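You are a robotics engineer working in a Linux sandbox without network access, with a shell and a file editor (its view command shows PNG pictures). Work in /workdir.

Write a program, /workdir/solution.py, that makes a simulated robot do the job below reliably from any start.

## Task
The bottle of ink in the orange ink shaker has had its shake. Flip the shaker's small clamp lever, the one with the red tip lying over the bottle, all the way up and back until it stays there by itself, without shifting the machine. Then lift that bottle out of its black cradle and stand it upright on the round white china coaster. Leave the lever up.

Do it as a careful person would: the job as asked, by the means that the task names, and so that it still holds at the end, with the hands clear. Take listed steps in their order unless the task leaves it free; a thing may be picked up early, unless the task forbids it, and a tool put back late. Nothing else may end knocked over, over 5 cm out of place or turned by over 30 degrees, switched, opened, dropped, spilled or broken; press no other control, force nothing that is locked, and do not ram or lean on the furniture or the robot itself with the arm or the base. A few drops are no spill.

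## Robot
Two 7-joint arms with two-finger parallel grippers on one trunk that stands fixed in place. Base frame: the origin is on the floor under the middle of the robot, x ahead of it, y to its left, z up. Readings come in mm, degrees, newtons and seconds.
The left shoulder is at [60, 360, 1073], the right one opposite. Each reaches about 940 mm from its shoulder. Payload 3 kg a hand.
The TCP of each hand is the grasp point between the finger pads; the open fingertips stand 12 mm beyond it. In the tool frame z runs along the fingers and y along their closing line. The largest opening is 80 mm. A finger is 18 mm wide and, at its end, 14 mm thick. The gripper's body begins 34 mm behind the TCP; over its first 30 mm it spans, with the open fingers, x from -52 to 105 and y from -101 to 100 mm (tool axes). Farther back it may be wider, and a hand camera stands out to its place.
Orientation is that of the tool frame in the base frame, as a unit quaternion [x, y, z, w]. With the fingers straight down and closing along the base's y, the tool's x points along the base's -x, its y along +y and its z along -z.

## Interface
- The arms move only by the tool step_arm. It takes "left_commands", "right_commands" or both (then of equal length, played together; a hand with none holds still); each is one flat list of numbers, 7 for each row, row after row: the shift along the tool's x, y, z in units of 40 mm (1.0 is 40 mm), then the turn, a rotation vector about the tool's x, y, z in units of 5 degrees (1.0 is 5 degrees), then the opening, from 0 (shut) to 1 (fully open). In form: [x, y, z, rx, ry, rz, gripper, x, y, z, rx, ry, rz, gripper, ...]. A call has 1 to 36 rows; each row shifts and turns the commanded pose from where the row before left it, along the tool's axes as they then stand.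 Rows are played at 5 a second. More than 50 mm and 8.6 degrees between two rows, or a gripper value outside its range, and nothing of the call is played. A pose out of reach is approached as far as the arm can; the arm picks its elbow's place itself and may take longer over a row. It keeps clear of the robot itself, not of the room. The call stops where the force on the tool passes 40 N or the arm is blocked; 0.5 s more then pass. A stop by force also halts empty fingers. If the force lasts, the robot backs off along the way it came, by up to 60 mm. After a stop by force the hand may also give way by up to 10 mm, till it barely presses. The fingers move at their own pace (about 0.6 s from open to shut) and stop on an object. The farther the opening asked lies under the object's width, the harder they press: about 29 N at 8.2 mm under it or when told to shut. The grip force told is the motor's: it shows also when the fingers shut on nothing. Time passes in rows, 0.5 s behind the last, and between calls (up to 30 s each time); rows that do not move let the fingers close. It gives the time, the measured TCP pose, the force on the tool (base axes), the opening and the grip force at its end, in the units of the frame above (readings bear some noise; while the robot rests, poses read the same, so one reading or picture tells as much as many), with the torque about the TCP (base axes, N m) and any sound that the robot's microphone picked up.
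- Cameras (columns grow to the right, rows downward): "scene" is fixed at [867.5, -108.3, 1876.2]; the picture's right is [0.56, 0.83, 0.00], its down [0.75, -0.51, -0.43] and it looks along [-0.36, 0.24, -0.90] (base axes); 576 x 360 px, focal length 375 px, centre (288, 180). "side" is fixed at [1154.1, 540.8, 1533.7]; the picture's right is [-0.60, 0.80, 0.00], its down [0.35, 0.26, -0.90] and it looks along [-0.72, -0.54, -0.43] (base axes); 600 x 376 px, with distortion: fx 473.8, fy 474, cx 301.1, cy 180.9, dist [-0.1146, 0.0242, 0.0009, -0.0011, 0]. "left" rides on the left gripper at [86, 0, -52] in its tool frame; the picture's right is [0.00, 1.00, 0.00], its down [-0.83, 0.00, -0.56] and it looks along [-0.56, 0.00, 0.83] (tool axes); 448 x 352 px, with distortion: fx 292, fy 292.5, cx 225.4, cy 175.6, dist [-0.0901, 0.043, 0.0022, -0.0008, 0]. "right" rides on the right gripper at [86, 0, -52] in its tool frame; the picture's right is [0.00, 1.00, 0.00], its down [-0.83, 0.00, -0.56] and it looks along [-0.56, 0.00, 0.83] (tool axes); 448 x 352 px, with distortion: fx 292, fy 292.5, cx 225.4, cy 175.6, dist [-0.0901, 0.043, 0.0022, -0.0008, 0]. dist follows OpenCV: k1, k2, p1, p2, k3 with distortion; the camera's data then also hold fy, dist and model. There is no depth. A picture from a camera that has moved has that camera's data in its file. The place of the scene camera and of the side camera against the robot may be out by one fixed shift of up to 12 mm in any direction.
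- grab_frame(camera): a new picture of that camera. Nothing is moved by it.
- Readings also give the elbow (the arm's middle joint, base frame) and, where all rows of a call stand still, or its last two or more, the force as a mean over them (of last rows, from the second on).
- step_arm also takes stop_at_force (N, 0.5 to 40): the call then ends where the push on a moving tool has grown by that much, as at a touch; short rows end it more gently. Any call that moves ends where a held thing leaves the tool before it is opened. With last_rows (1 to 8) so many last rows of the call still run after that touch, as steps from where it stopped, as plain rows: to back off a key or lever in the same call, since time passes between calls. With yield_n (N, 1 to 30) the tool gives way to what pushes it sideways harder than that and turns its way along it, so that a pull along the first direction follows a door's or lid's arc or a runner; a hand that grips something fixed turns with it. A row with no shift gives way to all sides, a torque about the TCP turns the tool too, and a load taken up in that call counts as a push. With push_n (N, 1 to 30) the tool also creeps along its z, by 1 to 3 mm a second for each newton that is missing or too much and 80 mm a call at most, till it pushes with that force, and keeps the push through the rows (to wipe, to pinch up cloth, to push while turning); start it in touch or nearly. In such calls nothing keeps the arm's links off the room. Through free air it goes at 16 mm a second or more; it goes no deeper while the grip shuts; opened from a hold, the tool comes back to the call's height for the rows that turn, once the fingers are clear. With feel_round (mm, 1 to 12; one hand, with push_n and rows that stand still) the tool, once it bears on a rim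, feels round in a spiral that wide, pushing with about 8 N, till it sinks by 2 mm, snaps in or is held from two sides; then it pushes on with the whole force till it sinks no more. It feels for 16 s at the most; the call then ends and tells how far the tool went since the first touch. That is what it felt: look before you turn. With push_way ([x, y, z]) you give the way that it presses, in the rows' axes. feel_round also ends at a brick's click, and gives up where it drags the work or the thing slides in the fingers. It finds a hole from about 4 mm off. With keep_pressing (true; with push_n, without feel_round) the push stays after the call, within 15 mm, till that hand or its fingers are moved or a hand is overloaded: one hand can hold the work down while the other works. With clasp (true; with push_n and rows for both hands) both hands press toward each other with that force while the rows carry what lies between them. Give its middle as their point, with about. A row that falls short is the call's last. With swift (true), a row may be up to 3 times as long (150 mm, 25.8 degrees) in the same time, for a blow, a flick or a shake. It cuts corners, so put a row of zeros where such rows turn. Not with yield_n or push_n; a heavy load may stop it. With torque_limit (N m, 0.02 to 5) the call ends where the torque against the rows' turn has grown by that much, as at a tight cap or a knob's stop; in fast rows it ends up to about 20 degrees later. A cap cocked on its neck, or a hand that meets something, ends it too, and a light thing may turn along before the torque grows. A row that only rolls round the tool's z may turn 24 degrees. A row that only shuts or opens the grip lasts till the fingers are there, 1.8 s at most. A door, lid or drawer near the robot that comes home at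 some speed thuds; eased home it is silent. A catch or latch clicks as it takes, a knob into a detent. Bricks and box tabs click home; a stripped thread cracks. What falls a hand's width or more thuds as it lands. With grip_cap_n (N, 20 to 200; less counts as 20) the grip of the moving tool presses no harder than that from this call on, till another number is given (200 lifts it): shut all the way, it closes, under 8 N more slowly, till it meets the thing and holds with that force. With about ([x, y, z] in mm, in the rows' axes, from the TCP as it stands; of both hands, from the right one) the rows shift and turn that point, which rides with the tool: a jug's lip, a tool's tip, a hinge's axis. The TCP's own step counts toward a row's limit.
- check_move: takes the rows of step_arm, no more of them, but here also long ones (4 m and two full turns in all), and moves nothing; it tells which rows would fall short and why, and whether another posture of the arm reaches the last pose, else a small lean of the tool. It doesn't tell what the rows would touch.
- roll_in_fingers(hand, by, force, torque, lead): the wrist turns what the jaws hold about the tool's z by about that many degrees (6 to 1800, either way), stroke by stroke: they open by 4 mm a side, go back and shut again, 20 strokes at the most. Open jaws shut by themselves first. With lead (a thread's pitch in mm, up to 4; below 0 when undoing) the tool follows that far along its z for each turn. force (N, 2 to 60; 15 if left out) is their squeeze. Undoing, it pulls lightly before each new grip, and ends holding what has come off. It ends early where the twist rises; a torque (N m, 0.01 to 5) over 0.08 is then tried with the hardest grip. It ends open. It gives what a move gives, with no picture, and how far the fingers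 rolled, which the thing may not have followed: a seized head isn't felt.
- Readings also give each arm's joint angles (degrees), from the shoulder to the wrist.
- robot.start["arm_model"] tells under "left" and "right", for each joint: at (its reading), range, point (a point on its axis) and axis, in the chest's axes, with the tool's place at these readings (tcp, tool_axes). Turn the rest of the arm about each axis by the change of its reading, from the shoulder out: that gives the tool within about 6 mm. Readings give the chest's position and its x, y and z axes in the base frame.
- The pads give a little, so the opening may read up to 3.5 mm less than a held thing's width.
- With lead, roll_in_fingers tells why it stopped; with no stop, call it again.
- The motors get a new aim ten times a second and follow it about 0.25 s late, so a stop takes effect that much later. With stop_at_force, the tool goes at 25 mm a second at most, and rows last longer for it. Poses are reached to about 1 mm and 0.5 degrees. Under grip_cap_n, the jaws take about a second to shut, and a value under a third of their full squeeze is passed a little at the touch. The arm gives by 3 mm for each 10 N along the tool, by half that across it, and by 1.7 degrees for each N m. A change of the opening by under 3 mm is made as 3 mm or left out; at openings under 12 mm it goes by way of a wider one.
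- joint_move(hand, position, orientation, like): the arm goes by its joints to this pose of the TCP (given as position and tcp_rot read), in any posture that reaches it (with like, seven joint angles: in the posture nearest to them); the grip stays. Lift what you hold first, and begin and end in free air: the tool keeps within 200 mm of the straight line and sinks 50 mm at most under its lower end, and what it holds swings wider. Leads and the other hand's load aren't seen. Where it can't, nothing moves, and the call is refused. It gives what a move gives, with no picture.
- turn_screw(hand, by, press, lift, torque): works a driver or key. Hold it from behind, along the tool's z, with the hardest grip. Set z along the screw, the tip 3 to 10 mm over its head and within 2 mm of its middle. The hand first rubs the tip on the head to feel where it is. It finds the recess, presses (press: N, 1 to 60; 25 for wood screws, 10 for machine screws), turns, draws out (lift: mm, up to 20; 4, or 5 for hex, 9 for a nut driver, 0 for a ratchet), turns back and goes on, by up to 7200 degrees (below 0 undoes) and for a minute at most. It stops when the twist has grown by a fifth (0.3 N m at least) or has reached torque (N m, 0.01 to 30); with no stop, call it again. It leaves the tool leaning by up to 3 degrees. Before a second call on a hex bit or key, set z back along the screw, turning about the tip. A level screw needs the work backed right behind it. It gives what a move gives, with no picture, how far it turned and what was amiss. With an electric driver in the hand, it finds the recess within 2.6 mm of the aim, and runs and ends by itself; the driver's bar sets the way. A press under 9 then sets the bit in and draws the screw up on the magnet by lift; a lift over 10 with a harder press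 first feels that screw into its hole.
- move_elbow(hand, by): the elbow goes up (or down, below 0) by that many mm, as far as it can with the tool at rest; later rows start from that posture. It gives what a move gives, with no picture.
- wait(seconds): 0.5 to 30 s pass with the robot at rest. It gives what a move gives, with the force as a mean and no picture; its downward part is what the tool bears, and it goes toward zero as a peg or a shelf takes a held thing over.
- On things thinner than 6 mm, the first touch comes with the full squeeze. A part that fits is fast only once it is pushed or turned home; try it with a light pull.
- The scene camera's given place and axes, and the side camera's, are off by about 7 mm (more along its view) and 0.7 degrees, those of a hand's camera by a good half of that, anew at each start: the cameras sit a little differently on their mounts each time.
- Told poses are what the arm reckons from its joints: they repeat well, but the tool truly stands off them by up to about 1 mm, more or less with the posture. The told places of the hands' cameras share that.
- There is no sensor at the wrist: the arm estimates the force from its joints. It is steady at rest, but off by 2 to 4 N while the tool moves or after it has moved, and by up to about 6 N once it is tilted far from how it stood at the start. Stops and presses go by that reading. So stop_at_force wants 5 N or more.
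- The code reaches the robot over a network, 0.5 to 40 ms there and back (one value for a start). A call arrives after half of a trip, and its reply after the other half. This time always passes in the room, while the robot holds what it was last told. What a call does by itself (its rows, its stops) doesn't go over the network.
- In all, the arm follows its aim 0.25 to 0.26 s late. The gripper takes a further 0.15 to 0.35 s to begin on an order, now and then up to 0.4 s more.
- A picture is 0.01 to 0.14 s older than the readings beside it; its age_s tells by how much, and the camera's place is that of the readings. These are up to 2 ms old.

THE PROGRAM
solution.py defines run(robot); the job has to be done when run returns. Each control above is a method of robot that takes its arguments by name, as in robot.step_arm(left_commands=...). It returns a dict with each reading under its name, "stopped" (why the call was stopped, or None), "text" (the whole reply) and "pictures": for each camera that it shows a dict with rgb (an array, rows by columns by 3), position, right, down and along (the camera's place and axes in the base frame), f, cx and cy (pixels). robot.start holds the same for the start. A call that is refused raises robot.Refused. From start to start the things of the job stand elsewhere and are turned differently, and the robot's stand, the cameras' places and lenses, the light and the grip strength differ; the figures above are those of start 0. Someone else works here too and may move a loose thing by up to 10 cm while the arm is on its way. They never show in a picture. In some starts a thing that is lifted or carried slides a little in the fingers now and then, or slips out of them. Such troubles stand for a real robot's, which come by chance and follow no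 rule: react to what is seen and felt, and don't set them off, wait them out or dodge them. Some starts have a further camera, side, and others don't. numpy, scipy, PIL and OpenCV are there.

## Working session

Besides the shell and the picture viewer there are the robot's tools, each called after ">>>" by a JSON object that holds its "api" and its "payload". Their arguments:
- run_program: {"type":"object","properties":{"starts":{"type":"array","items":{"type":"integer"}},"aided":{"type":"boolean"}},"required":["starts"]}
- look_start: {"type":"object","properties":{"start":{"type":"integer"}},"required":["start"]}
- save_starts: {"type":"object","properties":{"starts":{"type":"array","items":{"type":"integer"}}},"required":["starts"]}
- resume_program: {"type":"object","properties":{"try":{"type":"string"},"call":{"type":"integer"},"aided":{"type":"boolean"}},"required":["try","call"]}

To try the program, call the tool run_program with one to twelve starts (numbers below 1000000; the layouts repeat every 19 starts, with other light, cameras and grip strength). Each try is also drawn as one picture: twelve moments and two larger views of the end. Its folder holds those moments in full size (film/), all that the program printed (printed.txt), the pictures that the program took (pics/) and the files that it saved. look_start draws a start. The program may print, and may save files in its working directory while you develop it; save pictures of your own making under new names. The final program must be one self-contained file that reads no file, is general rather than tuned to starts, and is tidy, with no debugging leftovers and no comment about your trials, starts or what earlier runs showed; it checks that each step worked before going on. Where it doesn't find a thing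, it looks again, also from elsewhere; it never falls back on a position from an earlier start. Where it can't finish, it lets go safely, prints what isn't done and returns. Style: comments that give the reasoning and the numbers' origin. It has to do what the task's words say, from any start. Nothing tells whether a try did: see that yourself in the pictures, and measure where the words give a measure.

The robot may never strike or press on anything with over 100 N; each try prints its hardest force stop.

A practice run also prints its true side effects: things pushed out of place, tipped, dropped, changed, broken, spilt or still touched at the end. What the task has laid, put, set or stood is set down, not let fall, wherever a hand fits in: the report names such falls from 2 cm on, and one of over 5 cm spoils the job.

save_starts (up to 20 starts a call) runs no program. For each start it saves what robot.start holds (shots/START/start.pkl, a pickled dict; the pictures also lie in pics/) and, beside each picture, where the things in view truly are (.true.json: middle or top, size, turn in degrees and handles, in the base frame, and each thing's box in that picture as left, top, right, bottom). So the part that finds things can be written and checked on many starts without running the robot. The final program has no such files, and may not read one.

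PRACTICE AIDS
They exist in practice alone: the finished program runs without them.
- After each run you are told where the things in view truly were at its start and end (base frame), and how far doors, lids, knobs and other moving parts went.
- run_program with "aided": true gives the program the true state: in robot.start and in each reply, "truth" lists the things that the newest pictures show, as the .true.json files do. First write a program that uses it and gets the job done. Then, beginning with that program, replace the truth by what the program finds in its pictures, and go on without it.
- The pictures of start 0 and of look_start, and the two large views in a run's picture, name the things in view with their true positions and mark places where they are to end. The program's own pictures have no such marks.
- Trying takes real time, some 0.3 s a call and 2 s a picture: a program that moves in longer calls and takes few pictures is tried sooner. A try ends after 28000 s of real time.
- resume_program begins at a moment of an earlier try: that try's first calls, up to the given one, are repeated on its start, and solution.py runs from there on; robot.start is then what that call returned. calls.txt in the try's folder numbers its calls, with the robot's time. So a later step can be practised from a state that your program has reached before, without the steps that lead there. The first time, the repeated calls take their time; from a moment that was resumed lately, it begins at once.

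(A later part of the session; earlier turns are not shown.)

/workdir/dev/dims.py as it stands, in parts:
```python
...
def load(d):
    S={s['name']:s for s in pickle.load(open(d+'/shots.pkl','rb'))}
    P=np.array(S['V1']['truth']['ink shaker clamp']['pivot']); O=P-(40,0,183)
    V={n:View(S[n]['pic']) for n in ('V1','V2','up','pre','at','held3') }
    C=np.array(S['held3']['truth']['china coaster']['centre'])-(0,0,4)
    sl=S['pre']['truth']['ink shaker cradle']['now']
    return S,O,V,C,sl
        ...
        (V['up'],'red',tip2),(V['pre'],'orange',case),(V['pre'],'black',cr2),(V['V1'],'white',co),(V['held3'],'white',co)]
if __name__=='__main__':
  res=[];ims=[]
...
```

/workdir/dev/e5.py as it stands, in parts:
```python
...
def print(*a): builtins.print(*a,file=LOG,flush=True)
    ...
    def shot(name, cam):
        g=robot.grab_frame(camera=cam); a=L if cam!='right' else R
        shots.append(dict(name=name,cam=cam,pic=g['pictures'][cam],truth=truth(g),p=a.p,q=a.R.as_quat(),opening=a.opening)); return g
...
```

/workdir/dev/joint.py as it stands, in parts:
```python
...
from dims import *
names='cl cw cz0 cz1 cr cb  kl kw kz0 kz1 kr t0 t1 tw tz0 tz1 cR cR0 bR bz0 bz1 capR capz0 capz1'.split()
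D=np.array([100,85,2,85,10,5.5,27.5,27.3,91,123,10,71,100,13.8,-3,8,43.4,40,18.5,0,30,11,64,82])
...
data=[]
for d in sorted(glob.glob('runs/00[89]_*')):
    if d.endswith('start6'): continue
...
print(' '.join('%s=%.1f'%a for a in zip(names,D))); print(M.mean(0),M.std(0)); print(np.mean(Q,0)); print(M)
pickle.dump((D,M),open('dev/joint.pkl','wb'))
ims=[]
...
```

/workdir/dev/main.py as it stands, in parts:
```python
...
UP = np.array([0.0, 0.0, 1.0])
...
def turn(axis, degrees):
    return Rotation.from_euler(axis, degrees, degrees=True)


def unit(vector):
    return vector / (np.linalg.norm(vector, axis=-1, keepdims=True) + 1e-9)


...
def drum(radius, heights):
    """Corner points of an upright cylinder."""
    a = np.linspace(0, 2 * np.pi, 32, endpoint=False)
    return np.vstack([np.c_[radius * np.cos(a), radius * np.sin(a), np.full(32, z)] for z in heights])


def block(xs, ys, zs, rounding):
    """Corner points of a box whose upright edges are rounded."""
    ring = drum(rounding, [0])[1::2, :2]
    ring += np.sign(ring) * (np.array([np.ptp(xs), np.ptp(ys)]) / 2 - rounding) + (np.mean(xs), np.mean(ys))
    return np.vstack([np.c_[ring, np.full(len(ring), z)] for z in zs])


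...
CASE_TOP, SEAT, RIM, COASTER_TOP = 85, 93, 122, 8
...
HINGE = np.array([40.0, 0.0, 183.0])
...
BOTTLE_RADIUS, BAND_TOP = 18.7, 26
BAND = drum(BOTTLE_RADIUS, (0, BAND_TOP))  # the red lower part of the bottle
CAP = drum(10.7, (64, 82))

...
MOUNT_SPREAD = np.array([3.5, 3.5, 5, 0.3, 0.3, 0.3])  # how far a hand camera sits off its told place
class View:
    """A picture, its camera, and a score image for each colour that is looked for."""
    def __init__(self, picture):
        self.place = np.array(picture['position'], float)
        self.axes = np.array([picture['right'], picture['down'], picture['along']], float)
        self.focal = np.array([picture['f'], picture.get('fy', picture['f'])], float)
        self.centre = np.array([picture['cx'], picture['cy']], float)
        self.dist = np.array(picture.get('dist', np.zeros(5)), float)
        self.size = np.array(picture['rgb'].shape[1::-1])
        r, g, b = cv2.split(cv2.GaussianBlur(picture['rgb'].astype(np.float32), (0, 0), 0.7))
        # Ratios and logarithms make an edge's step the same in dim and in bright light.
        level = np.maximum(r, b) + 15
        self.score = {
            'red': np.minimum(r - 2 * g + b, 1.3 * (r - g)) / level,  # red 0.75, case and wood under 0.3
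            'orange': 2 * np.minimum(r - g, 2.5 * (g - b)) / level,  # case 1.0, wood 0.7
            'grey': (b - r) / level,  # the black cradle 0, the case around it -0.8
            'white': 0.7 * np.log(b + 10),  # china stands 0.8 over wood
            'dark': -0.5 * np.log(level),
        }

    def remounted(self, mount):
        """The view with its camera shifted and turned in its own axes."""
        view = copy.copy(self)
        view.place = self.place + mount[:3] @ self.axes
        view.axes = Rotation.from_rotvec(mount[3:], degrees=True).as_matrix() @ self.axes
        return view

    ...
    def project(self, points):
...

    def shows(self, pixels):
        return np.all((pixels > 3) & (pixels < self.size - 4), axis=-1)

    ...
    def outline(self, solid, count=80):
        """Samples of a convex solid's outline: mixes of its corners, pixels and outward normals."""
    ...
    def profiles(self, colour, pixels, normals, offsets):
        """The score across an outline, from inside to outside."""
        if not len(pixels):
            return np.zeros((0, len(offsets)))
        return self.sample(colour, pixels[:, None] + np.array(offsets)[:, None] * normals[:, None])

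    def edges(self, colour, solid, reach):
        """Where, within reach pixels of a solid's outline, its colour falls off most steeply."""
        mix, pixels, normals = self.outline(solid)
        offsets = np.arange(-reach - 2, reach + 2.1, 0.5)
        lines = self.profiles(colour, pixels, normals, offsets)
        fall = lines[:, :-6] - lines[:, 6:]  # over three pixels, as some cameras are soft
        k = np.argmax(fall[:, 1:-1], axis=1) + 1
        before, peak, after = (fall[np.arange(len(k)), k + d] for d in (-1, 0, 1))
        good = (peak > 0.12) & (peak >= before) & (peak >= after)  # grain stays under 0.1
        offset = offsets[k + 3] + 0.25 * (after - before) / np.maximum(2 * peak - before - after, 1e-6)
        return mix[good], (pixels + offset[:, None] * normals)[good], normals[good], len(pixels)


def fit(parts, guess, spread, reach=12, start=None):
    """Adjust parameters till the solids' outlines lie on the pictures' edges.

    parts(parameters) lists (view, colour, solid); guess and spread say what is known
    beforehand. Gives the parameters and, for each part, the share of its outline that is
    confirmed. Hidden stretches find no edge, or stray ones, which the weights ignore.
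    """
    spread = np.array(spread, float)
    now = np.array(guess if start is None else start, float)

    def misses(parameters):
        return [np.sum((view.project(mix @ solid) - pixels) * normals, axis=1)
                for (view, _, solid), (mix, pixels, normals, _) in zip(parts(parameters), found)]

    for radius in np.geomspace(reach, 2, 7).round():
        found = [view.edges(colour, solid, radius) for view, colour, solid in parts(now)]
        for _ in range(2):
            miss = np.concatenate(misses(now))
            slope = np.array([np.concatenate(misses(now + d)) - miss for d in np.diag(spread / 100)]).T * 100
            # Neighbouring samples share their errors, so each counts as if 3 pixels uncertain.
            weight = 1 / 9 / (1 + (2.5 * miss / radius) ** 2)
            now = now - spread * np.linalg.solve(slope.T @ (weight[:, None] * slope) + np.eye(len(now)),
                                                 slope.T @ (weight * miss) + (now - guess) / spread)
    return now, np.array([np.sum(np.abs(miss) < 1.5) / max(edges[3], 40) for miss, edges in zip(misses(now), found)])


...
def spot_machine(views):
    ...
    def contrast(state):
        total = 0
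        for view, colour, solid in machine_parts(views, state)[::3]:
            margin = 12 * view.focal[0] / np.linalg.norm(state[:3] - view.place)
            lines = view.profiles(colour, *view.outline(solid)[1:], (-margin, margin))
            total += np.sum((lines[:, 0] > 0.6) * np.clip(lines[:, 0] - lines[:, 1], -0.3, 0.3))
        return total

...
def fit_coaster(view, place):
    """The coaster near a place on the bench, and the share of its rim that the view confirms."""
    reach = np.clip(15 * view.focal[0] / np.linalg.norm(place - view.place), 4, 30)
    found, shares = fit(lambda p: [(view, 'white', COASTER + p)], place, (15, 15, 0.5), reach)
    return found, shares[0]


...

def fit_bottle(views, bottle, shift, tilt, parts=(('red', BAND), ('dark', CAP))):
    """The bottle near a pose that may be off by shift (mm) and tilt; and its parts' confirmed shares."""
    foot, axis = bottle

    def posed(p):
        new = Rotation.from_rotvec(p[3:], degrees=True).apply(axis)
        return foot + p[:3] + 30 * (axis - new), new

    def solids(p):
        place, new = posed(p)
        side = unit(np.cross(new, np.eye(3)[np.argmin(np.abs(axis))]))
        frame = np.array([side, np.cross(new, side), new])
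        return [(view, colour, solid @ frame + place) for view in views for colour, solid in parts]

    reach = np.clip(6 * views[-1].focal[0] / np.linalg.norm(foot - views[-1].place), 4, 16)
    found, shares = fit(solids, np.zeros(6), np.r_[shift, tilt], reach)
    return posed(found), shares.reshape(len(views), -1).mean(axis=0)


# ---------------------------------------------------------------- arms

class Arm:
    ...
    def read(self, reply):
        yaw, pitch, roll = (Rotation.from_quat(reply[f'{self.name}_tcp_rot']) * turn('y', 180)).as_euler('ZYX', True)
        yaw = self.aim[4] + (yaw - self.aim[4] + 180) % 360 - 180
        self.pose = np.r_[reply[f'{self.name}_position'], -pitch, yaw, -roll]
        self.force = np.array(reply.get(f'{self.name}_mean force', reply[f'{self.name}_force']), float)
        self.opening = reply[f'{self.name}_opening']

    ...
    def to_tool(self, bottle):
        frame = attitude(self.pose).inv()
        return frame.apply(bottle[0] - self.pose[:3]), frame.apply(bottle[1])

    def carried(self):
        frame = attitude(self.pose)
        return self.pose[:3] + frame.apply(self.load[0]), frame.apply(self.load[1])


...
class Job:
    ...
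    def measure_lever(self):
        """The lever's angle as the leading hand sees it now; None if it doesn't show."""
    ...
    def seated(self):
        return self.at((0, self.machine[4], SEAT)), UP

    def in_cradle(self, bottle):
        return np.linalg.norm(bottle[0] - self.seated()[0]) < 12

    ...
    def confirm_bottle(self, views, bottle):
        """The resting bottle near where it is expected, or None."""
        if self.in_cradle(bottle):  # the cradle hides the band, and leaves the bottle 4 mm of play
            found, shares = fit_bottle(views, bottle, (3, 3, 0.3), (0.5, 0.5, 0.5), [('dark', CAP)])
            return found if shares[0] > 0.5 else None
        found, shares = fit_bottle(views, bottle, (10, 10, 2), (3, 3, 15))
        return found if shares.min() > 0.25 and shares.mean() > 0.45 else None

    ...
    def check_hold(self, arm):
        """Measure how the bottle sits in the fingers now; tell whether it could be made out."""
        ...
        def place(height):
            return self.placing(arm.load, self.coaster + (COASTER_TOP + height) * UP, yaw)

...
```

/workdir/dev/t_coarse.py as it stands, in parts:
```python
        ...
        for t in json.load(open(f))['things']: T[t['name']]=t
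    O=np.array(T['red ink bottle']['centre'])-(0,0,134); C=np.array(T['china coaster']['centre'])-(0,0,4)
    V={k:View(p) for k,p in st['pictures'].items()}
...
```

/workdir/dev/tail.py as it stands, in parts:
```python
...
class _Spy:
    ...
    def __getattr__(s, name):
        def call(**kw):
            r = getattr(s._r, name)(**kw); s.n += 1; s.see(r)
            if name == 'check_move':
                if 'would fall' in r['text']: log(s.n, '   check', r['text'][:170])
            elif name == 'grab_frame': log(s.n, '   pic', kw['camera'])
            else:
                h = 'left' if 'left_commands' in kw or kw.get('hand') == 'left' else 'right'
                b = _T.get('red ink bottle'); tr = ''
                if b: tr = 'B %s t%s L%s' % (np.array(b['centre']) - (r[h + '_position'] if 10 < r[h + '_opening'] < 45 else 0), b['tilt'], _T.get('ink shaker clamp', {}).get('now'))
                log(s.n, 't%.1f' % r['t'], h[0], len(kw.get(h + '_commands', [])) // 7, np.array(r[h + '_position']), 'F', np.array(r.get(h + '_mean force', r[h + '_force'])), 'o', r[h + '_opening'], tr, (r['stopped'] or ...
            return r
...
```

```bash
cd /workdir; python3 - <<'E'
s=open('dev/main.py').read()
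def rep(a,b):
    global s
    assert s.count(a)==1,(s.count(a),a)
    s=s.replace(a,b)
rep('''        r, g, b = cv2.split(cv2.GaussianBlur(picture['rgb'].astype(np.float32), (0, 0), 0.7))
''','''        rgb = cv2.GaussianBlur(picture['rgb'].astype(np.float32), (0, 0), 0.7)
        r, g, b = cv2.split(rgb)
''')
rep('''        self.score = {
            'red': np.minimum(r - 2 * g + b, 1.3 * (r - g)) / level,  # red 0.75, case and wood under 0.3
''','''        red = np.minimum(r - 2 * g + b, 1.3 * (r - g)) / level  # red 0.75, case and wood under 0.3
        self.score = {
            'rgb': rgb,
            'red': red,
            'cream': -red,  # the bottle's body against its red band
''')
i=s.index("        offsets = np.arange(-reach - 2"); j=s.index("def fit(parts")
s=s[:i]+'''        offsets = np.arange(-reach - 2, reach + 2.1, 0.5)
        lines = self.profiles(colour, pixels, normals, offsets)
        fall = lines[:, :-6] - lines[:, 6:]  # over three pixels, as some cameras are soft
        k = np.argmax(fall, axis=1)
        good = (fall.max(axis=1) > 0.12) & (k > 0) & (k < fall.shape[1] - 1)  # grain stays under 0.1
        count, mix, normals = len(pixels), mix[good], normals[good]
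        pixels = pixels[good] + offsets[k[good] + 3, None] * normals
        # Blur shifts a score's edge toward the darker side; the halfway point of the colours stays put.
        for _ in range(2 if len(pixels) else 0):
            colours = self.profiles('rgb', pixels, normals, np.linspace(-3, 3, 13))
            colours -= colours[:, -1:]
            inside = np.sum(colours * colours[:, :1], axis=2) / (np.sum(colours[:, :1] ** 2, axis=2) + 1e-6)
            pixels = pixels + (np.clip(inside, 0, 1).mean(axis=1, keepdims=True) - 0.5) * 6.5 * normals
        return mix, pixels, normals, count


'''+s[j:]
rep('''    return now, np.array([np.sum(np.abs(miss) < 1.5) / max(edges[3], 40) for miss, edges in zip(misses(now), found)])
''','''    # An edge confirms a sample if it lies within a pixel plus the 0.8 mm that the shapes are good to.
    slack = [1 + 0.8 * view.scale(solid.mean(axis=0)) for view, _, solid in parts(now)]
    return now, np.array([np.sum(np.abs(miss) < limit) / max(edges[3], 40)
                          for miss, limit, edges in zip(misses(now), slack, found)])
''')
rep('''    def shows(self, pixels):''','''    def scale(self, place):
        """Pixels to the mm at a place."""
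        return self.focal[0] / np.linalg.norm(place - self.place)

    def shows(self, pixels):''')
rep("12 * view.focal[0] / np.linalg.norm(state[:3] - view.place)","12 * view.scale(state[:3])")
rep("15 * view.focal[0] / np.linalg.norm(place - view.place)","15 * view.scale(place)")
i=s.index("def fit_bottle("); j=s.index("# ---------------------------------------------------------------- arms")
s=s[:i]+'''def bottle_parts(view, foot, axis):
    """The cap, the red band, and where the pale body hides the band's far edge, that body."""
    side = unit(np.cross(axis, np.eye(3)[np.argmin(np.abs(axis))]))
    frame = np.array([side, np.cross(axis, side), axis])
    return [(view, colour, solid @ frame + foot) for colour, solid in (('dark', CAP), ('red', BODY), ('cream', CHEST))]


def fit_bottle(views, bottle, shift, swing, pivot=30, parts=3):
    """The bottle near a pose, and the confirmed shares of its cap and its band.

    The pose may be off by shift (mm), and by swing (degrees) about the point pivot mm over the foot.
    """
    foot, axis = bottle

    def posed(p):
        swung = Rotation.from_rotvec(p[3:], degrees=True).apply(axis)
        return foot + p[:3] + pivot * (axis - swung), swung

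    found, shares = fit(lambda p: [part for view in views for part in bottle_parts(view, *posed(p))[:parts]],
                        np.zeros(6), np.r_[shift, swing], np.clip(6 * views[-1].scale(foot), 4, 16))
    return posed(found), shares.reshape(len(views), -1).mean(axis=0)[:2]


'''+s[j:]
rep('''BAND = drum(BOTTLE_RADIUS, (0, BAND_TOP))  # the red lower part of the bottle
''','''BODY = drum(BOTTLE_RADIUS, (0, 50))  # the straight wall, red up to BAND_TOP
CHEST = drum(BOTTLE_RADIUS, (BAND_TOP, 50))
''')
open('dev/main.py','w').write(s)
E
cat > dev/data.py <<'E'
import sys,pickle,glob,json,os; sys.path.insert(0,'dev')
from main import *
np.set_printoptions(precision=2,suppress=True,linewidth=200)
def pic(d,n,cam=None):
    f=glob.glob('%s/pics/%03d_%s.json'%(d,n,cam or '*'))
    f=[x for x in f if 'true' not in x][0]; p=json.load(open(f)); p['rgb']=cv2.imread(f[:-5]+'.png')[...,::-1].copy(); return p
def draw(parts,pics,k=1):
    out={}
    for v,c,s in parts:
        im=out.setdefault(id(v.score),cv2.resize(np.clip(v.score['rgb'],0,255).astype(np.uint8)[...,::-1],None,fx=k,fy=k,interpolation=cv2.INTER_CUBIC))
        for x in v.outline(s)[1]: cv2.circle(im,tuple(np.round((x+.5)*k-.5).astype(int)),1 if k>1 else 0,(0,255,0),-1)
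    return list(out.values())
E
cat > dev/joint2.py <<'E'
from data import *
names='cl cw cz0 cz1 cr cb kl kw kz0 kz1 kr t0 t1 tw tz0 tz1 cR cR0 bR bz0 bz1 capR capz0 capz1'.split()
D=np.array([99,84,2,85,8,5,26.7,27,90,122,7.5,71,100,13.8,-5.3,5.7,45.3,38.5,18.7,0,26,10.7,64,82.])
def solids(D,O,ang):
    cl,cw,cz0,cz1,cr,cb,kl,kw,kz0,kz1,kr,t0,t1,tw,tz0,tz1=D[:16]
    case=np.vstack([block((-cl,cl),(-cw,cw),(cz0+cb,cz1-cb),cr),block((-cl+cb,cl-cb),(-cw+cb,cw-cb),(cz0,cz1),max(cr-cb,1))])+O
    return case,block((-kl,kl),(-kw,kw),(kz0,kz1),kr)+O,turn('y',ang).apply(block((-t1,-t0),(-tw,tw),(tz0,tz1),1.5))+O+HINGE
def bottle(s): return np.array(s['truth']['red ink bottle']['centre'])-(0,0,41)
data=[]
def old(d):
    S={s['name']:s for s in pickle.load(open(d+'/shots.pkl','rb'))}
    O=np.array(S['V1']['truth']['ink shaker clamp']['pivot'])-HINGE; C=np.array(S['held3']['truth']['china coaster']['centre'])-(0,0,4)
    W={n:View(S[n]['pic']) for n in ('V1','V2','up','pre','at','held3','held1','end')}
    def parts(D,m):
        V={n:v.remounted(m) for n,v in W.items()}
        case,cradle,tip=solids(D,O,2.5); tip2=solids(D,O,100)[2]
        co=np.vstack([drum(D[16],(8,)),drum(D[17],(0,))])+C
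        body=drum(D[18],(D[19],50)); ch=drum(D[18],(D[20],50)); cap=drum(D[21],D[22:24])
        return [(V['V1'],'orange',case),(V['V1'],'grey',cradle),(V['V1'],'red',tip),(V['V2'],'orange',case),(V['V2'],'grey',cradle),(V['V2'],'red',tip),
        (V['up'],'red',tip2),(V['pre'],'orange',case),(V['pre'],'grey',cradle),(V['V1'],'white',co),(V['held3'],'white',co),(V['end'],'white',co),
        (V['held1'],'red',body+bottle(S['held1'])),(V['held1'],'cream',ch+bottle(S['held1'])),(V['end'],'red',body+bottle(S['end'])),(V['end'],'cream',ch+bottle(S['end'])),(V['pre'],'dark',cap+bottle(S['pre'])),(V['end'],'dark',cap+bottle(S['end']))]
    return parts
def new(d,O,ns):
    W=[View(pic(d,n)) for n in ns]
    return lambda D,m:[(v.remounted(m),c,s) for v in W for c,s in zip(('orange','grey','red'),solids(D,np.array(O),2.5))]
if __name__=='__main__':
  data=[old(d) for d in sorted(glob.glob('runs/00[89]_*')) if not d.endswith('start6')]; nold=len(data)
  data+=[new('runs/010_start19',(736,130,880),(5,8,11,14)),new('runs/010_start19',(736,130,880),(17,20)),new('runs/010_start36',(786,80,880),[int(f.split('/')[-1][:3]) for f in sorted(glob.glob('runs/010_start36/pics/*left.png'))[1:4]])]
  sp=MOUNT_SPREAD; n=len(data); k=len(D)
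  M=np.array([fit(lambda p:X(D,p),np.zeros(6),sp,20)[0] for X in data]); D0=D.copy()
  for reach in (6,4,4,3,3,3,2,2):
    H=np.zeros((k+6*n,)*2); g=np.zeros(k+6*n); Q=[]
    for i,X in enumerate(data):
        found=[v.edges(c,s,reach) for v,c,s in X(D,M[i])]
        def miss(p): return [np.sum((v.project(f[0]@s)-f[1])*f[2],1) for (v,_,s),f in zip(X(p[:k],p[k:]),found)]
        p=np.r_[D,M[i]]; rr=miss(p); r=np.concatenate(rr); Q.append([np.sum(abs(a)<1.)/max(f[3],1) for a,f in zip(rr,found)])
        J=np.array([(np.concatenate(miss(p+e*1e-2))-r)/1e-2 for e in np.eye(k+6)]).T
        w=1/(1+(r/(reach/2.5))**2)/9*(1 if i<nold else 3); idx=np.r_[0:k,k+6*i:k+6*i+6]
        H[np.ix_(idx,idx)]+=J.T@(w[:,None]*J); g[idx]+=J.T@(w*r)
    pr=np.r_[np.full(k,2.),np.tile(sp,n)]; x=np.r_[D-D0,M.ravel()]
    dx=-np.linalg.solve(H+np.diag(1/pr**2),g+x/pr**2); D=D+dx[:k]; M=M+dx[k:].reshape(n,6)
  print(' '.join('%s=%.1f'%a for a in zip(names,D))); print(M.mean(0),M.std(0)); print(np.mean(Q[:nold],0)); print(np.array(Q[nold]),np.array(Q[nold+1]),np.array(Q[nold+2])); print(M[nold:])
  pickle.dump((D,M),open('dev/joint.pkl','wb'))
  ims=draw(data[nold](D,M[nold]),None,2)
  cv2.imwrite('v/a.png',np.vstack([np.hstack(ims[:2]),np.hstack(ims[2:4])]))
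E
time python3 dev/joint2.py
```

```text
Traceback (most recent call last):
  File "/workdir/dev/joint2.py", line 28, in <module>
    data+=[new('runs/010_start19',(736,130,880),(5,8,11,14)),new('runs/010_start19',(736,130,880),(17,20)),new('runs/010_start36',(786,80,880),[int(f.split('/')[-1][:3]) for f in sorted(glob.glob('runs/010_start36/pics/*left.png'))[1:4]])]
           ~~~^^^^^^^^^^^^^^^^^^^^^^^^^^^^^^^^^^^^^^^^^^^^^^
  File "/workdir/dev/joint2.py", line 24, in new
    W=[View(pic(d,n)) for n in ns]
            ~~~^^^^^
  File "/workdir/dev/data.py", line 6, in pic
    f=[x for x in f if 'true' not in x][0]; p=json.load(open(f)); p['rgb']=cv2.imread(f[:-5]+'.png')[...,::-1].copy(); return p
      ~~~~~~~~~~~~~~~~~~~~~~~~~~~~~~~~~^^^
IndexError: list index out of range

real	0m1.163s
user	0m0.659s
sys	0m0.611s
```

View /workdir/v/a.png

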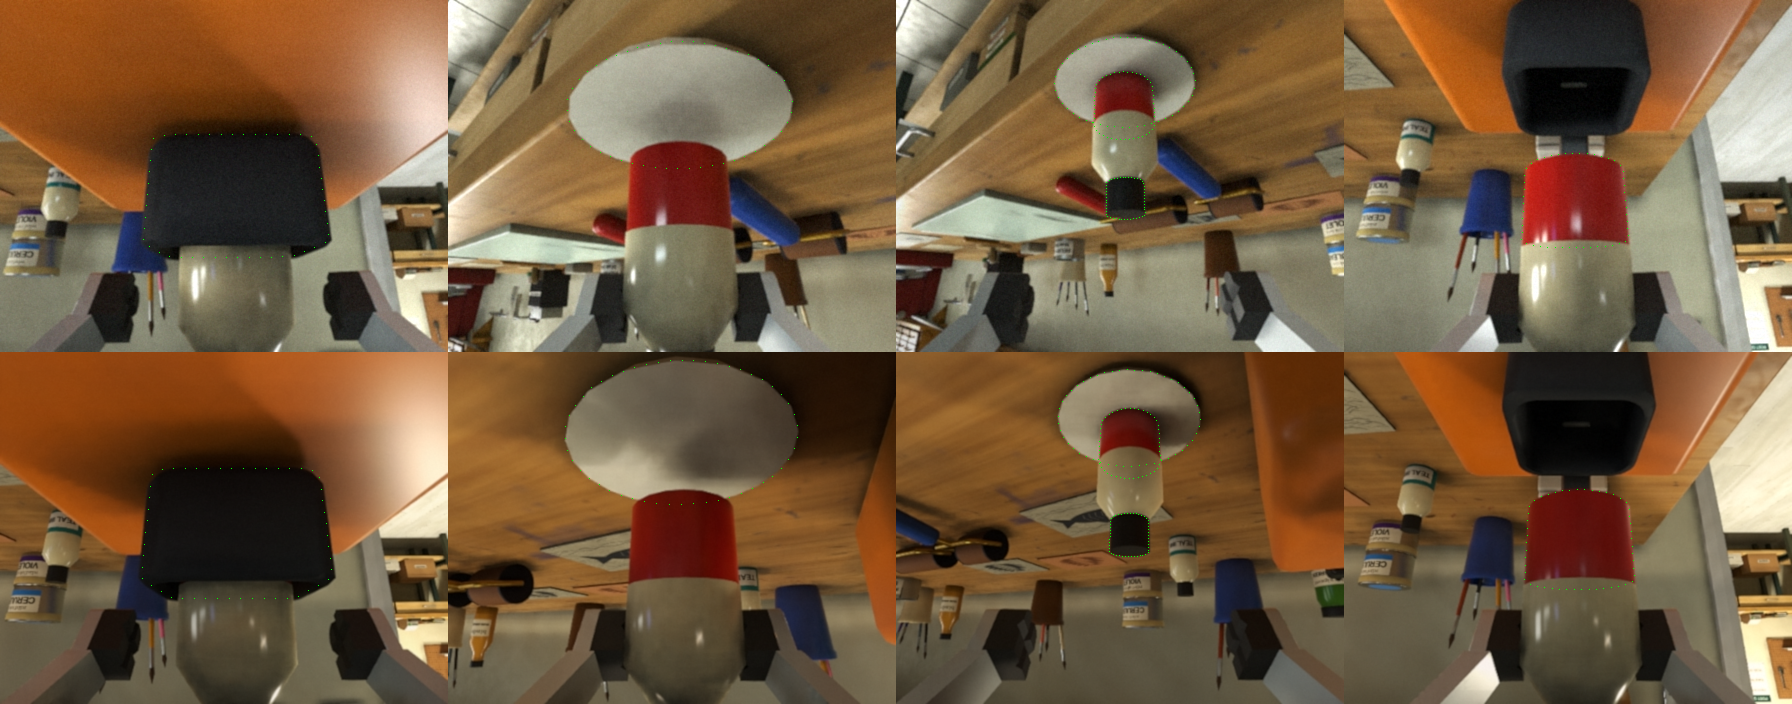

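```bash
cd /workdir; ls runs/010_start19/pics | grep png | tr '\n' ' '; echo; ls runs/010_start36/pics | grep png | tr '\n' ' '; head -16 runs/010_start19/calls.txt | tr '\n' ';'
```

```text
000_left.png 000_right.png 000_scene.png 000_side.png 006_left.png 009_left.png 013_left.png 016_left.png 020_right.png 023_right.png 033_left.png 051_left.png 057_left.png 058_right.png 061_left.png 062_left.png 063_left.png 064_right.png 070_left.png 076_left.png 080_left.png 083_left.png 084_left.png 087_left.png 088_left.png 089_right.png 093_left.png 094_left.png 098_left.png 
000_left.png 000_right.png 000_scene.png 000_side.png 007_left.png 010_left.png 014_left.png 018_right.png 021_right.png 031_left.png 048_left.png 062_left.png 067_left.png 068_right.png 071_left.png 072_left.png 073_left.png 074_right.png 1 0.4 s check_move;2 3.7 s step_arm;3 3.8 s check_move;4 6.3 s step_arm;5 6.3 s grab_frame;6 6.3 s check_move;7 10.3 s step_arm;8 10.3 s grab_frame;9 10.4 s check_move;10 14.7 s step_arm;11 14.7 s grab_frame;12 14.8 s check_move;13 18.6 s step_arm;14 18.6 s grab_frame;15 18.8 s check_move;16 23.9 s step_arm;
```

```bash
cd /workdir; python3 - <<'E'
s=open('dev/data.py').read()
i=s.index('def pic(');j=s.index('def draw')
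s=s[:i]+'''def files(d): return [f for f in sorted(glob.glob(d+'/pics/*.png')) if '/000_' not in f]
def pic(d,n):
    f=files(d)[n]; p=json.load(open(f[:-4]+'.json')); p['rgb']=cv2.imread(f)[...,::-1].copy(); return p
'''+s[j:]
open('dev/data.py','w').write(s)
s=open('dev/joint2.py').read()
i=s.index("  data+=[new(");j=s.index("  sp=MOUNT")
s=s[:i]+"  data+=[new('runs/010_start19',(736,130,880),(0,1,2,3)),new('runs/010_start19',(736,130,880),(4,5)),new('runs/010_start36',(786,80,880),(0,1,2))]\n"+s[j:]
open('dev/joint2.py','w').write(s)
E
time python3 dev/joint2.py
```

```text
cl=98.7 cw=84.0 cz0=3.0 cz1=84.1 cr=8.9 cb=6.1 kl=27.4 kw=27.5 kz0=90.1 kz1=122.4 kr=7.4 t0=70.8 t1=99.9 tw=13.6 tz0=-5.2 tz1=5.6 cR=45.1 cR0=38.3 bR=18.8 bz0=0.0 bz1=27.9 capR=10.7 capz0=64.1 capz1=82.3
[-0.2  -1.25  1.54  0.15 -0.08  0.02] [3.1  2.18 5.07 0.24 0.23 0.2 ]
[0.63 0.73 0.64 0.35 0.43 0.72 0.95 0.69 0.64 0.92 0.69 0.75 0.31 0.23 0.41 0.28 0.78 0.87]
[0.7  0.78 0.6  0.45 0.64 0.76 0.16 0.44 1.   0.45 0.57 0.81] [0.5  0.41 0.97 0.63 0.47 0.99] [0.48 0.59 0.78 0.43 0.44 0.93 0.46 0.41 0.88]
[[-0.66  0.28  0.7   0.51 -0.13  0.11]
 [ 2.68  1.07  0.14  0.19  0.25  0.25]
 [-0.37 -2.58 -9.78  0.68  0.23 -0.22]]
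real	0m11.061s
user	0m10.557s
sys	0m0.557s
```

View /workdir/v/a.png

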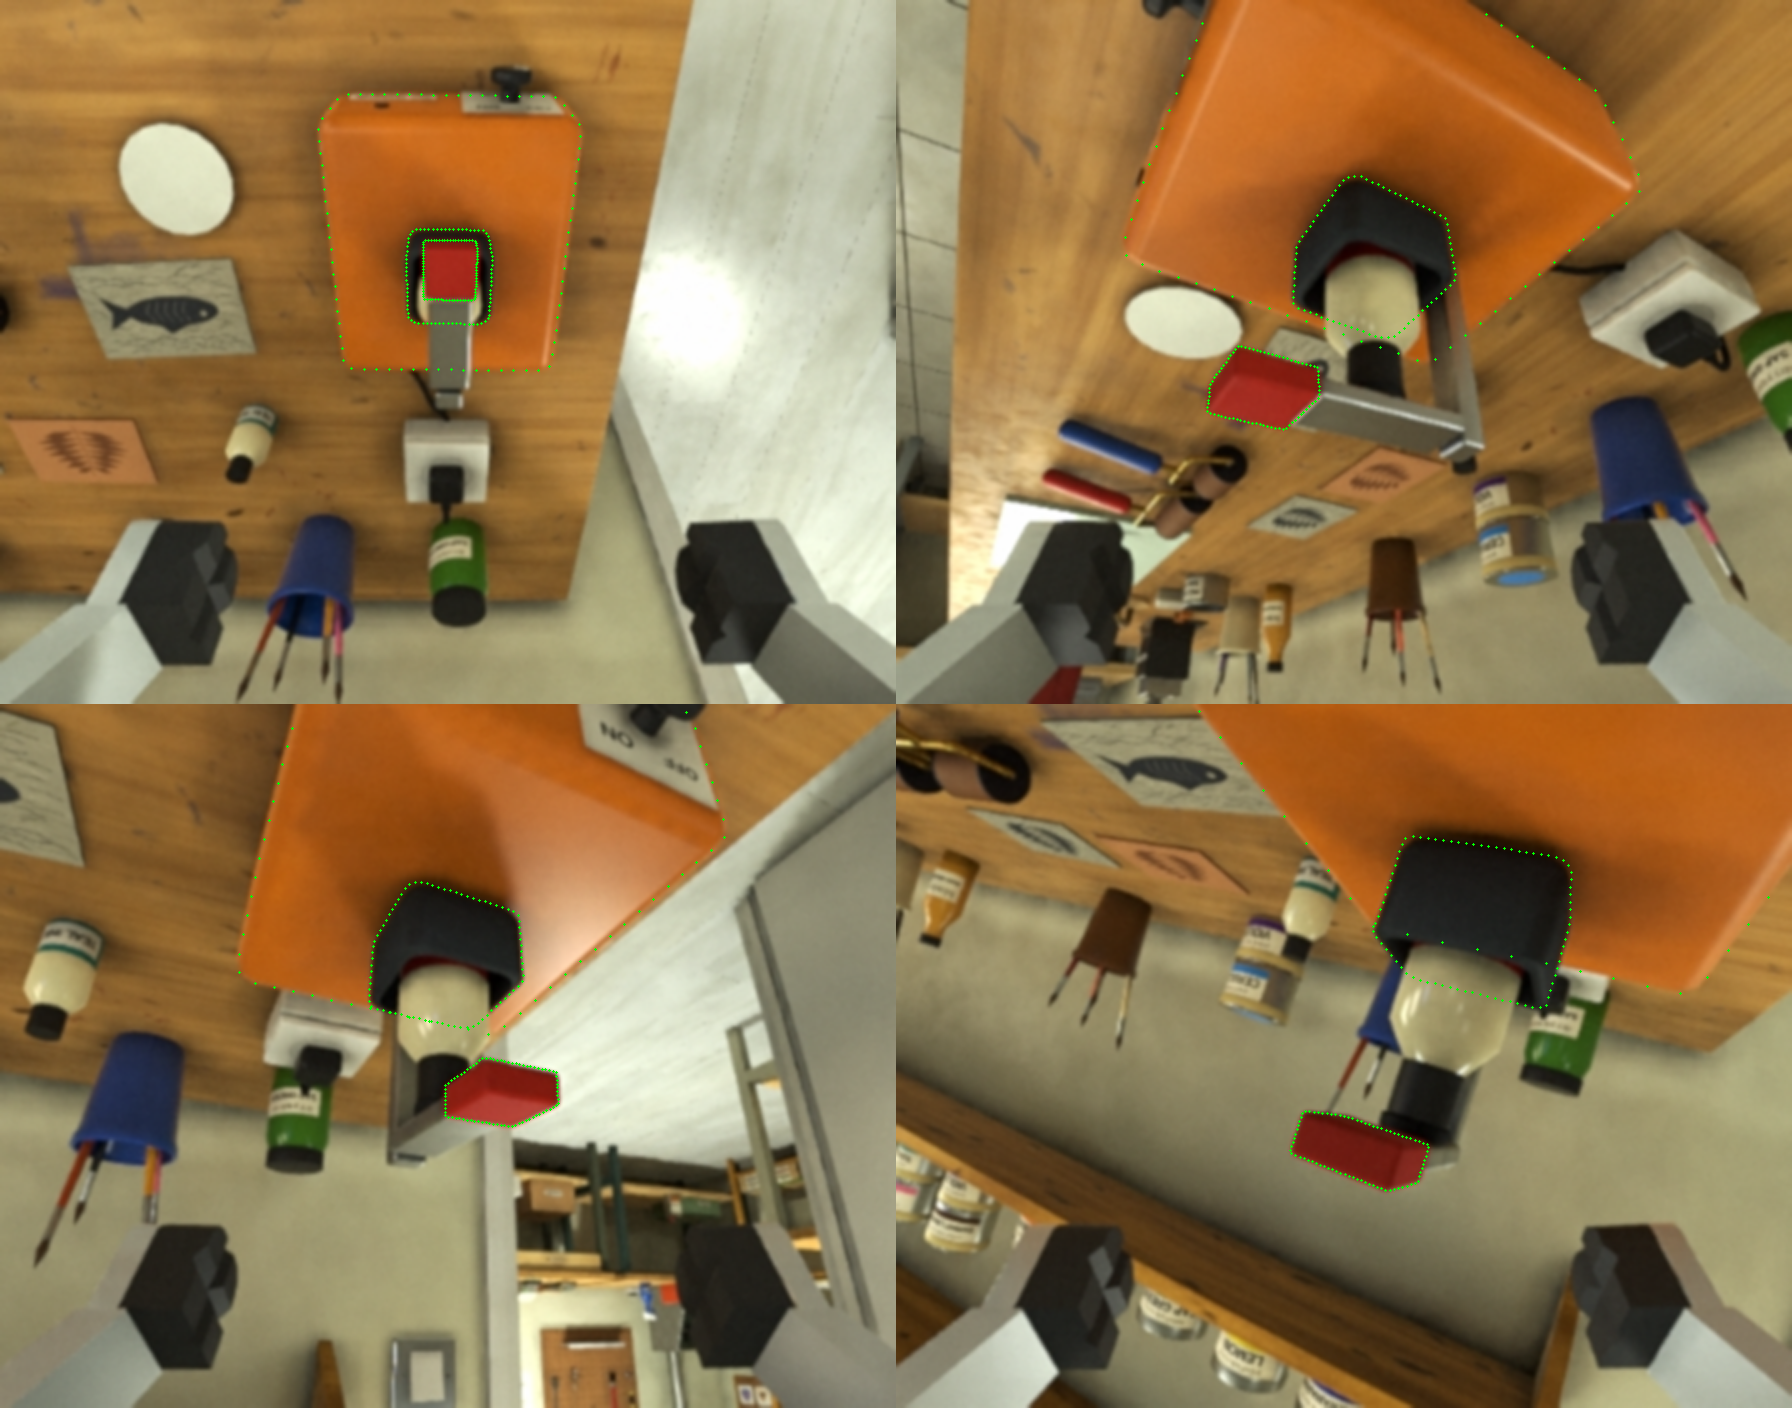

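```bash
cd /workdir; cat > dev/ed.py <<'E'
class Ed:
    def __init__(s,f='/workdir/dev/main.py'): s.f=f; s.s=open(f).read()
    def rep(s,a,b):
        assert s.s.count(a)==1,(s.s.count(a),a); s.s=s.s.replace(a,b)
    def between(s,a,b,new):
        assert s.s.count(a)==1,(s.s.count(a),a); i=s.s.index(a); j=s.s.index(b,i); s.s=s.s[:i]+new+s.s[j:]
    def save(s):
        import ast; ast.parse(s.s); open(s.f,'w').write(s.s)
        open('/workdir/solution.py','w').write(open('/workdir/dev/main.py').read()+open('/workdir/dev/tail.py').read())
E
python3 - <<'E'
import sys; sys.path.insert(0,'dev')
from ed import Ed
e=Ed()
e.between("CASE = np.vstack","HINGE =",'''CASE = np.vstack([block((-99, 99), (-84, 84), (9, 78), 9), block((-93, 93), (-78, 78), (3, 84), 3)])
CRADLE = block((-27.4, 27.4), (-27.4, 27.4), (90, RIM), 7.5)
''')
e.rep("TIP = block((-100, -71), (-13.8, 13.8), (-5.3, 5.7), 1.5)","TIP = block((-100, -71), (-13.6, 13.6), (-5.3, 5.5), 1.5)")
e.rep("drum(38.5, [0]), drum(45.3,","drum(38.3, [0]), drum(45.1,")
e.rep("BOTTLE_RADIUS, BAND_TOP = 18.7, 26","BOTTLE_RADIUS, BAND_TOP = 18.8, 28")
e.between("        if self.in_cradle(bottle):  # the cradle","    def spot_bottle",'''        if self.in_cradle(bottle):  # the cradle hides the band, and leaves the bottle 4 mm of play
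            found, (cap,) = fit_bottle(views, self.seated(), (1.5, 3, 0.3), (0.3, 0.3, 0.3), parts=1)
            return found if cap > 0.5 else None
        found, (cap, band) = fit_bottle(views, bottle, (10, 10, 2), (3, 3, 15))
        return found if cap > 0.45 and band > 0.2 else None  # only the lower half of the wall is red

''')
e.between("        bottle, shares = max((fit_bottle([view]","    # ---- carrying",'''        fits = [fit_bottle([view], (f, a), 1 + 6 * np.abs(a), (3, 3, 3), pivot=(tcp - f) @ a)
                for f, a in ((foot, axis), (feet[best], axes[best]))]
        bottle, (cap, band) = max(fits, key=lambda found: found[1].sum())
        if cap > 0.5 or band > 0.22:
            arm.load = arm.to_tool(bottle)
            return True
        return False

''')
e.save()
E
cat > dev/t_fit.py <<'E'
from data import *
import main
D,M=pickle.load(open('dev/joint.pkl','rb'))
class FakeArm(Arm):
    def __init__(s,shot,m):
        s.name='left'; s.aim=np.zeros(6); s.mount=m; s.shot=shot
        s.read({'left_tcp_rot':shot['q'],'left_position':shot['p'],'left_force':[0,0,0],'left_opening':shot['opening']})
        s.load=(turn('y',145).inv().apply([0,0,-48.]),turn('y',145).inv().apply(UP))
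    def look(s): return View(s.shot['pic']).remounted(s.mount)
SH=[]
_fb=main.fit_bottle
def fb(*a,**k):
    r=_fb(*a,**k); SH.append(r[1]); return r
main.fit_bottle=fb
ds=[d for d in sorted(glob.glob('runs/00[89]_*')) if not d.endswith('start6')]
for d,m in list(zip(ds,M))+[('runs/009_start6',np.array([1.6,-1.2,1.5,.2,-.2,0]))]:
    S={s['name']:s for s in pickle.load(open(d+'/shots.pkl','rb'))}
    O=np.array(S['V1']['truth']['ink shaker clamp']['pivot'])-HINGE
    J=Job.__new__(Job); J.machine=np.r_[O,0,0,100.]; J.coaster=np.array(S['held3']['truth']['china coaster']['centre'])-(0,0,4)
    tf=lambda n: np.array(S[n]['truth']['red ink bottle']['centre'])-(0,0,41)
    o=d[5:]
    for n in ('held1','held3') if not d.endswith('t6') else ('held1',):
        a=FakeArm(S[n],m); ok=J.check_hold(a); f,ax=a.carried(); o+=' | %s %d %s t%.0f %.2f'%(n,ok,np.round(f-tf(n),1),np.degrees(np.arccos(ax[2])),max(SH[-1][1],SH[-2][1]))
    J.hand=FakeArm(S['up'],m); o+=' | lev %.1f'%J.measure_lever()
    b=J.confirm_bottle([FakeArm(S['pre'],m).look()],J.seated()); o+=' | pre %s %s'%(np.round(b[0]-tf('pre'),1),SH[-1])
    if not d.endswith('t6'):
        v=FakeArm(S['end'],m).look(); b=J.confirm_bottle([v],(tf('end')+(4,-4,1),UP)); o+=' | end %s %s'%(np.round(b[0]-tf('end'),1),SH[-1])
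        o+=' co'+' '.join('%.2f'%fit_coaster(FakeArm(S[n],m).look(),J.coaster+(5,5,0))[1] for n in ('held2','held3','down','end'))
    print(o)
E
python3 dev/t_fit.py
```

```text
008_start1 | held1 1 [0.5 0.1 0.1] t1 0.50 | held3 1 [ 0.1 -0.3  0. ] t3 0.44 | lev 100.6 | pre [-0.1 -0.1 -0. ] [0.86] | end [-0.3  0.3  0.2] [0.94 0.53] co1.00 0.74 0.71 0.79
008_start2 | held1 1 [-0.4 -0.5  1. ] t3 0.49 | held3 1 [-0.4  0.3  0.2] t0 0.47 | lev 101.1 | pre [0.2 0.1 0. ] [0.81] | end [0.  0.4 0.6] [1.   0.47] co1.00 0.90 0.45 0.84
009_start10 | held1 1 [-4.7  0.7  0. ] t10 0.40 | held3 1 [-0.5  0.5  0.4] t0 0.42 | lev 100.4 | pre [ 0.4 -0.1  0. ] [0.81] | end [-0.3  0.3  0.5] [1.   0.47] co1.00 0.88 0.50 0.84
009_start11 | held1 1 [0.3 0.  0. ] t1 0.50 | held3 1 [0.1 0.  0.6] t0 0.50 | lev 100.4 | pre [0.3 0.2 0. ] [0.7] | end [-0.7 -0.2  0.3] [1.   0.47] co1.00 0.88 0.44 0.84
009_start13 | held1 1 [-1.1  0.   0.1] t0 0.58 | held3 1 [-0.4 -0.1  0. ] t1 0.59 | lev 99.8 | pre [-0.1 -0.3 -0. ] [0.9] | end [-1.   0.3  0.4] [0.97 0.35] co1.00 0.95 0.50 0.84
009_start14 | held1 1 [-0.7 -0.4  0.5] t0 0.42 | held3 1 [-0.2  0.3 -0.2] t1 0.47 | lev 100.4 | pre [ 0.  -0.1  0. ] [0.85] | end [-0.6 -0.   0.2] [0.85 0.47] co1.00 0.85 0.62 0.84
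009_start15 | held1 1 [-0.1 -0.2  1.4] t3 0.45 | held3 1 [ 0.5 -0.2  0.2] t0 0.47 | lev 100.6 | pre [-0.1 -0.2  0. ] [0.85] | end [-0.1  0.4  0.3] [0.82 0.47] co1.00 0.91 0.50 0.84
009_start16 | held1 1 [-0.9  0.5  0.6] t0 0.31 | held3 1 [-0.6 -0.4  0.3] t0 0.50 | lev 100.2 | pre [-0.4 -0.2 -0. ] [0.9] | end [-0.9  0.6  0.7] [1.   0.49] co1.00 0.89 0.40 0.84Traceback (most recent call last):
  File "/workdir/dev/t_fit.py", line 27, in <module>
    v=FakeArm(S['end'],m).look(); b=J.confirm_bottle([v],(tf('end')+(4,-4,1),UP)); o+=' | end %s %s'%(np.round(b[0]-tf('end'),1),SH[-1])
                                                                                                               ~^^^
TypeError: 'NoneType' object is not subscriptable
```

```bash
cd /workdir; cat > dev/t_dbg.py <<'E'
exec(open('dev/t_fit.py').read().split("ds=[d")[0])
ds=[d for d in sorted(glob.glob('runs/00[89]_*')) if not d.endswith('start6')]
R=[]
def fb(*a,**k):
    r=_fb(*a,**k); R.append((a,r)); print('  start',a[1],'->',r); return r
main.fit_bottle=fb
ims=[]
for d,n in (('runs/009_start10','held1'),('runs/009_start16','held1'),('runs/009_start17','end')):
    m=M[ds.index(d)]; S={s['name']:s for s in pickle.load(open(d+'/shots.pkl','rb'))}
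    O=np.array(S['V1']['truth']['ink shaker clamp']['pivot'])-HINGE
    J=Job.__new__(Job); J.machine=np.r_[O,0,0,100.]
    tf=np.array(S[n]['truth']['red ink bottle']['centre'])-(0,0,41); print(d,tf)
    a=FakeArm(S[n],m); v=a.look()
    if n=='end': J.confirm_bottle([v],(tf+(4,-4,1),UP)); b=R[-1][1][0]
    else: J.check_hold(a); b=a.carried()
    im=draw(bottle_parts(v,*b),None,2)[0][:,200:700]
    sc=cv2.applyColorMap(np.clip((v.score['red' if n!='end' else 'dark']+(0.3 if n!='end' else 2.9))/1.2*255,0,255).astype(np.uint8),cv2.COLORMAP_TURBO)
    ims.append(np.vstack([im,cv2.resize(sc,None,fx=2,fy=2)[:,200:700]]))
cv2.imwrite('v/a.png',np.hstack(ims))
E
python3 dev/t_dbg.py
```

```text
runs/009_start10 [ 786.  130. 1034.]
  start (array([ 786.12,  130.15, 1034.3 ]), array([-0., -0.,  1.])) -> ((array([ 786.16,  130.08, 1034.83]), array([-0., -0.,  1.])), array([0., 0.]))
  start (array([ 778.3 ,  130.16, 1037.98]), array([ 0.17, -0.  ,  0.98])) -> ((array([ 781.25,  130.66, 1034.02]), array([ 0.17, -0.  ,  0.99])), array([0. , 0.4]))
runs/009_start16 [ 737.  180. 1034.]
  start (array([ 736.13,  180.46, 1034.9 ]), array([ 0., -0.,  1.])) -> ((array([ 736.12,  180.49, 1034.56]), array([ 0., -0.,  1.])), array([0.07, 0.31]))
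  start (array([ 754.59,  180.51, 1032.13]), array([-0.34, -0.  ,  0.94])) -> ((array([ 749.87,  179.52, 1032.97]), array([-0.32,  0.02,  0.95])), array([0.  , 0.24]))
runs/009_start17 [749. -78. 888.]
  start (array([753., -82., 889.]), array([0., 0., 1.])) -> ((array([749.45, -77.59, 888.17]), array([-0., -0.,  1.])), array([0., 0.]))
```

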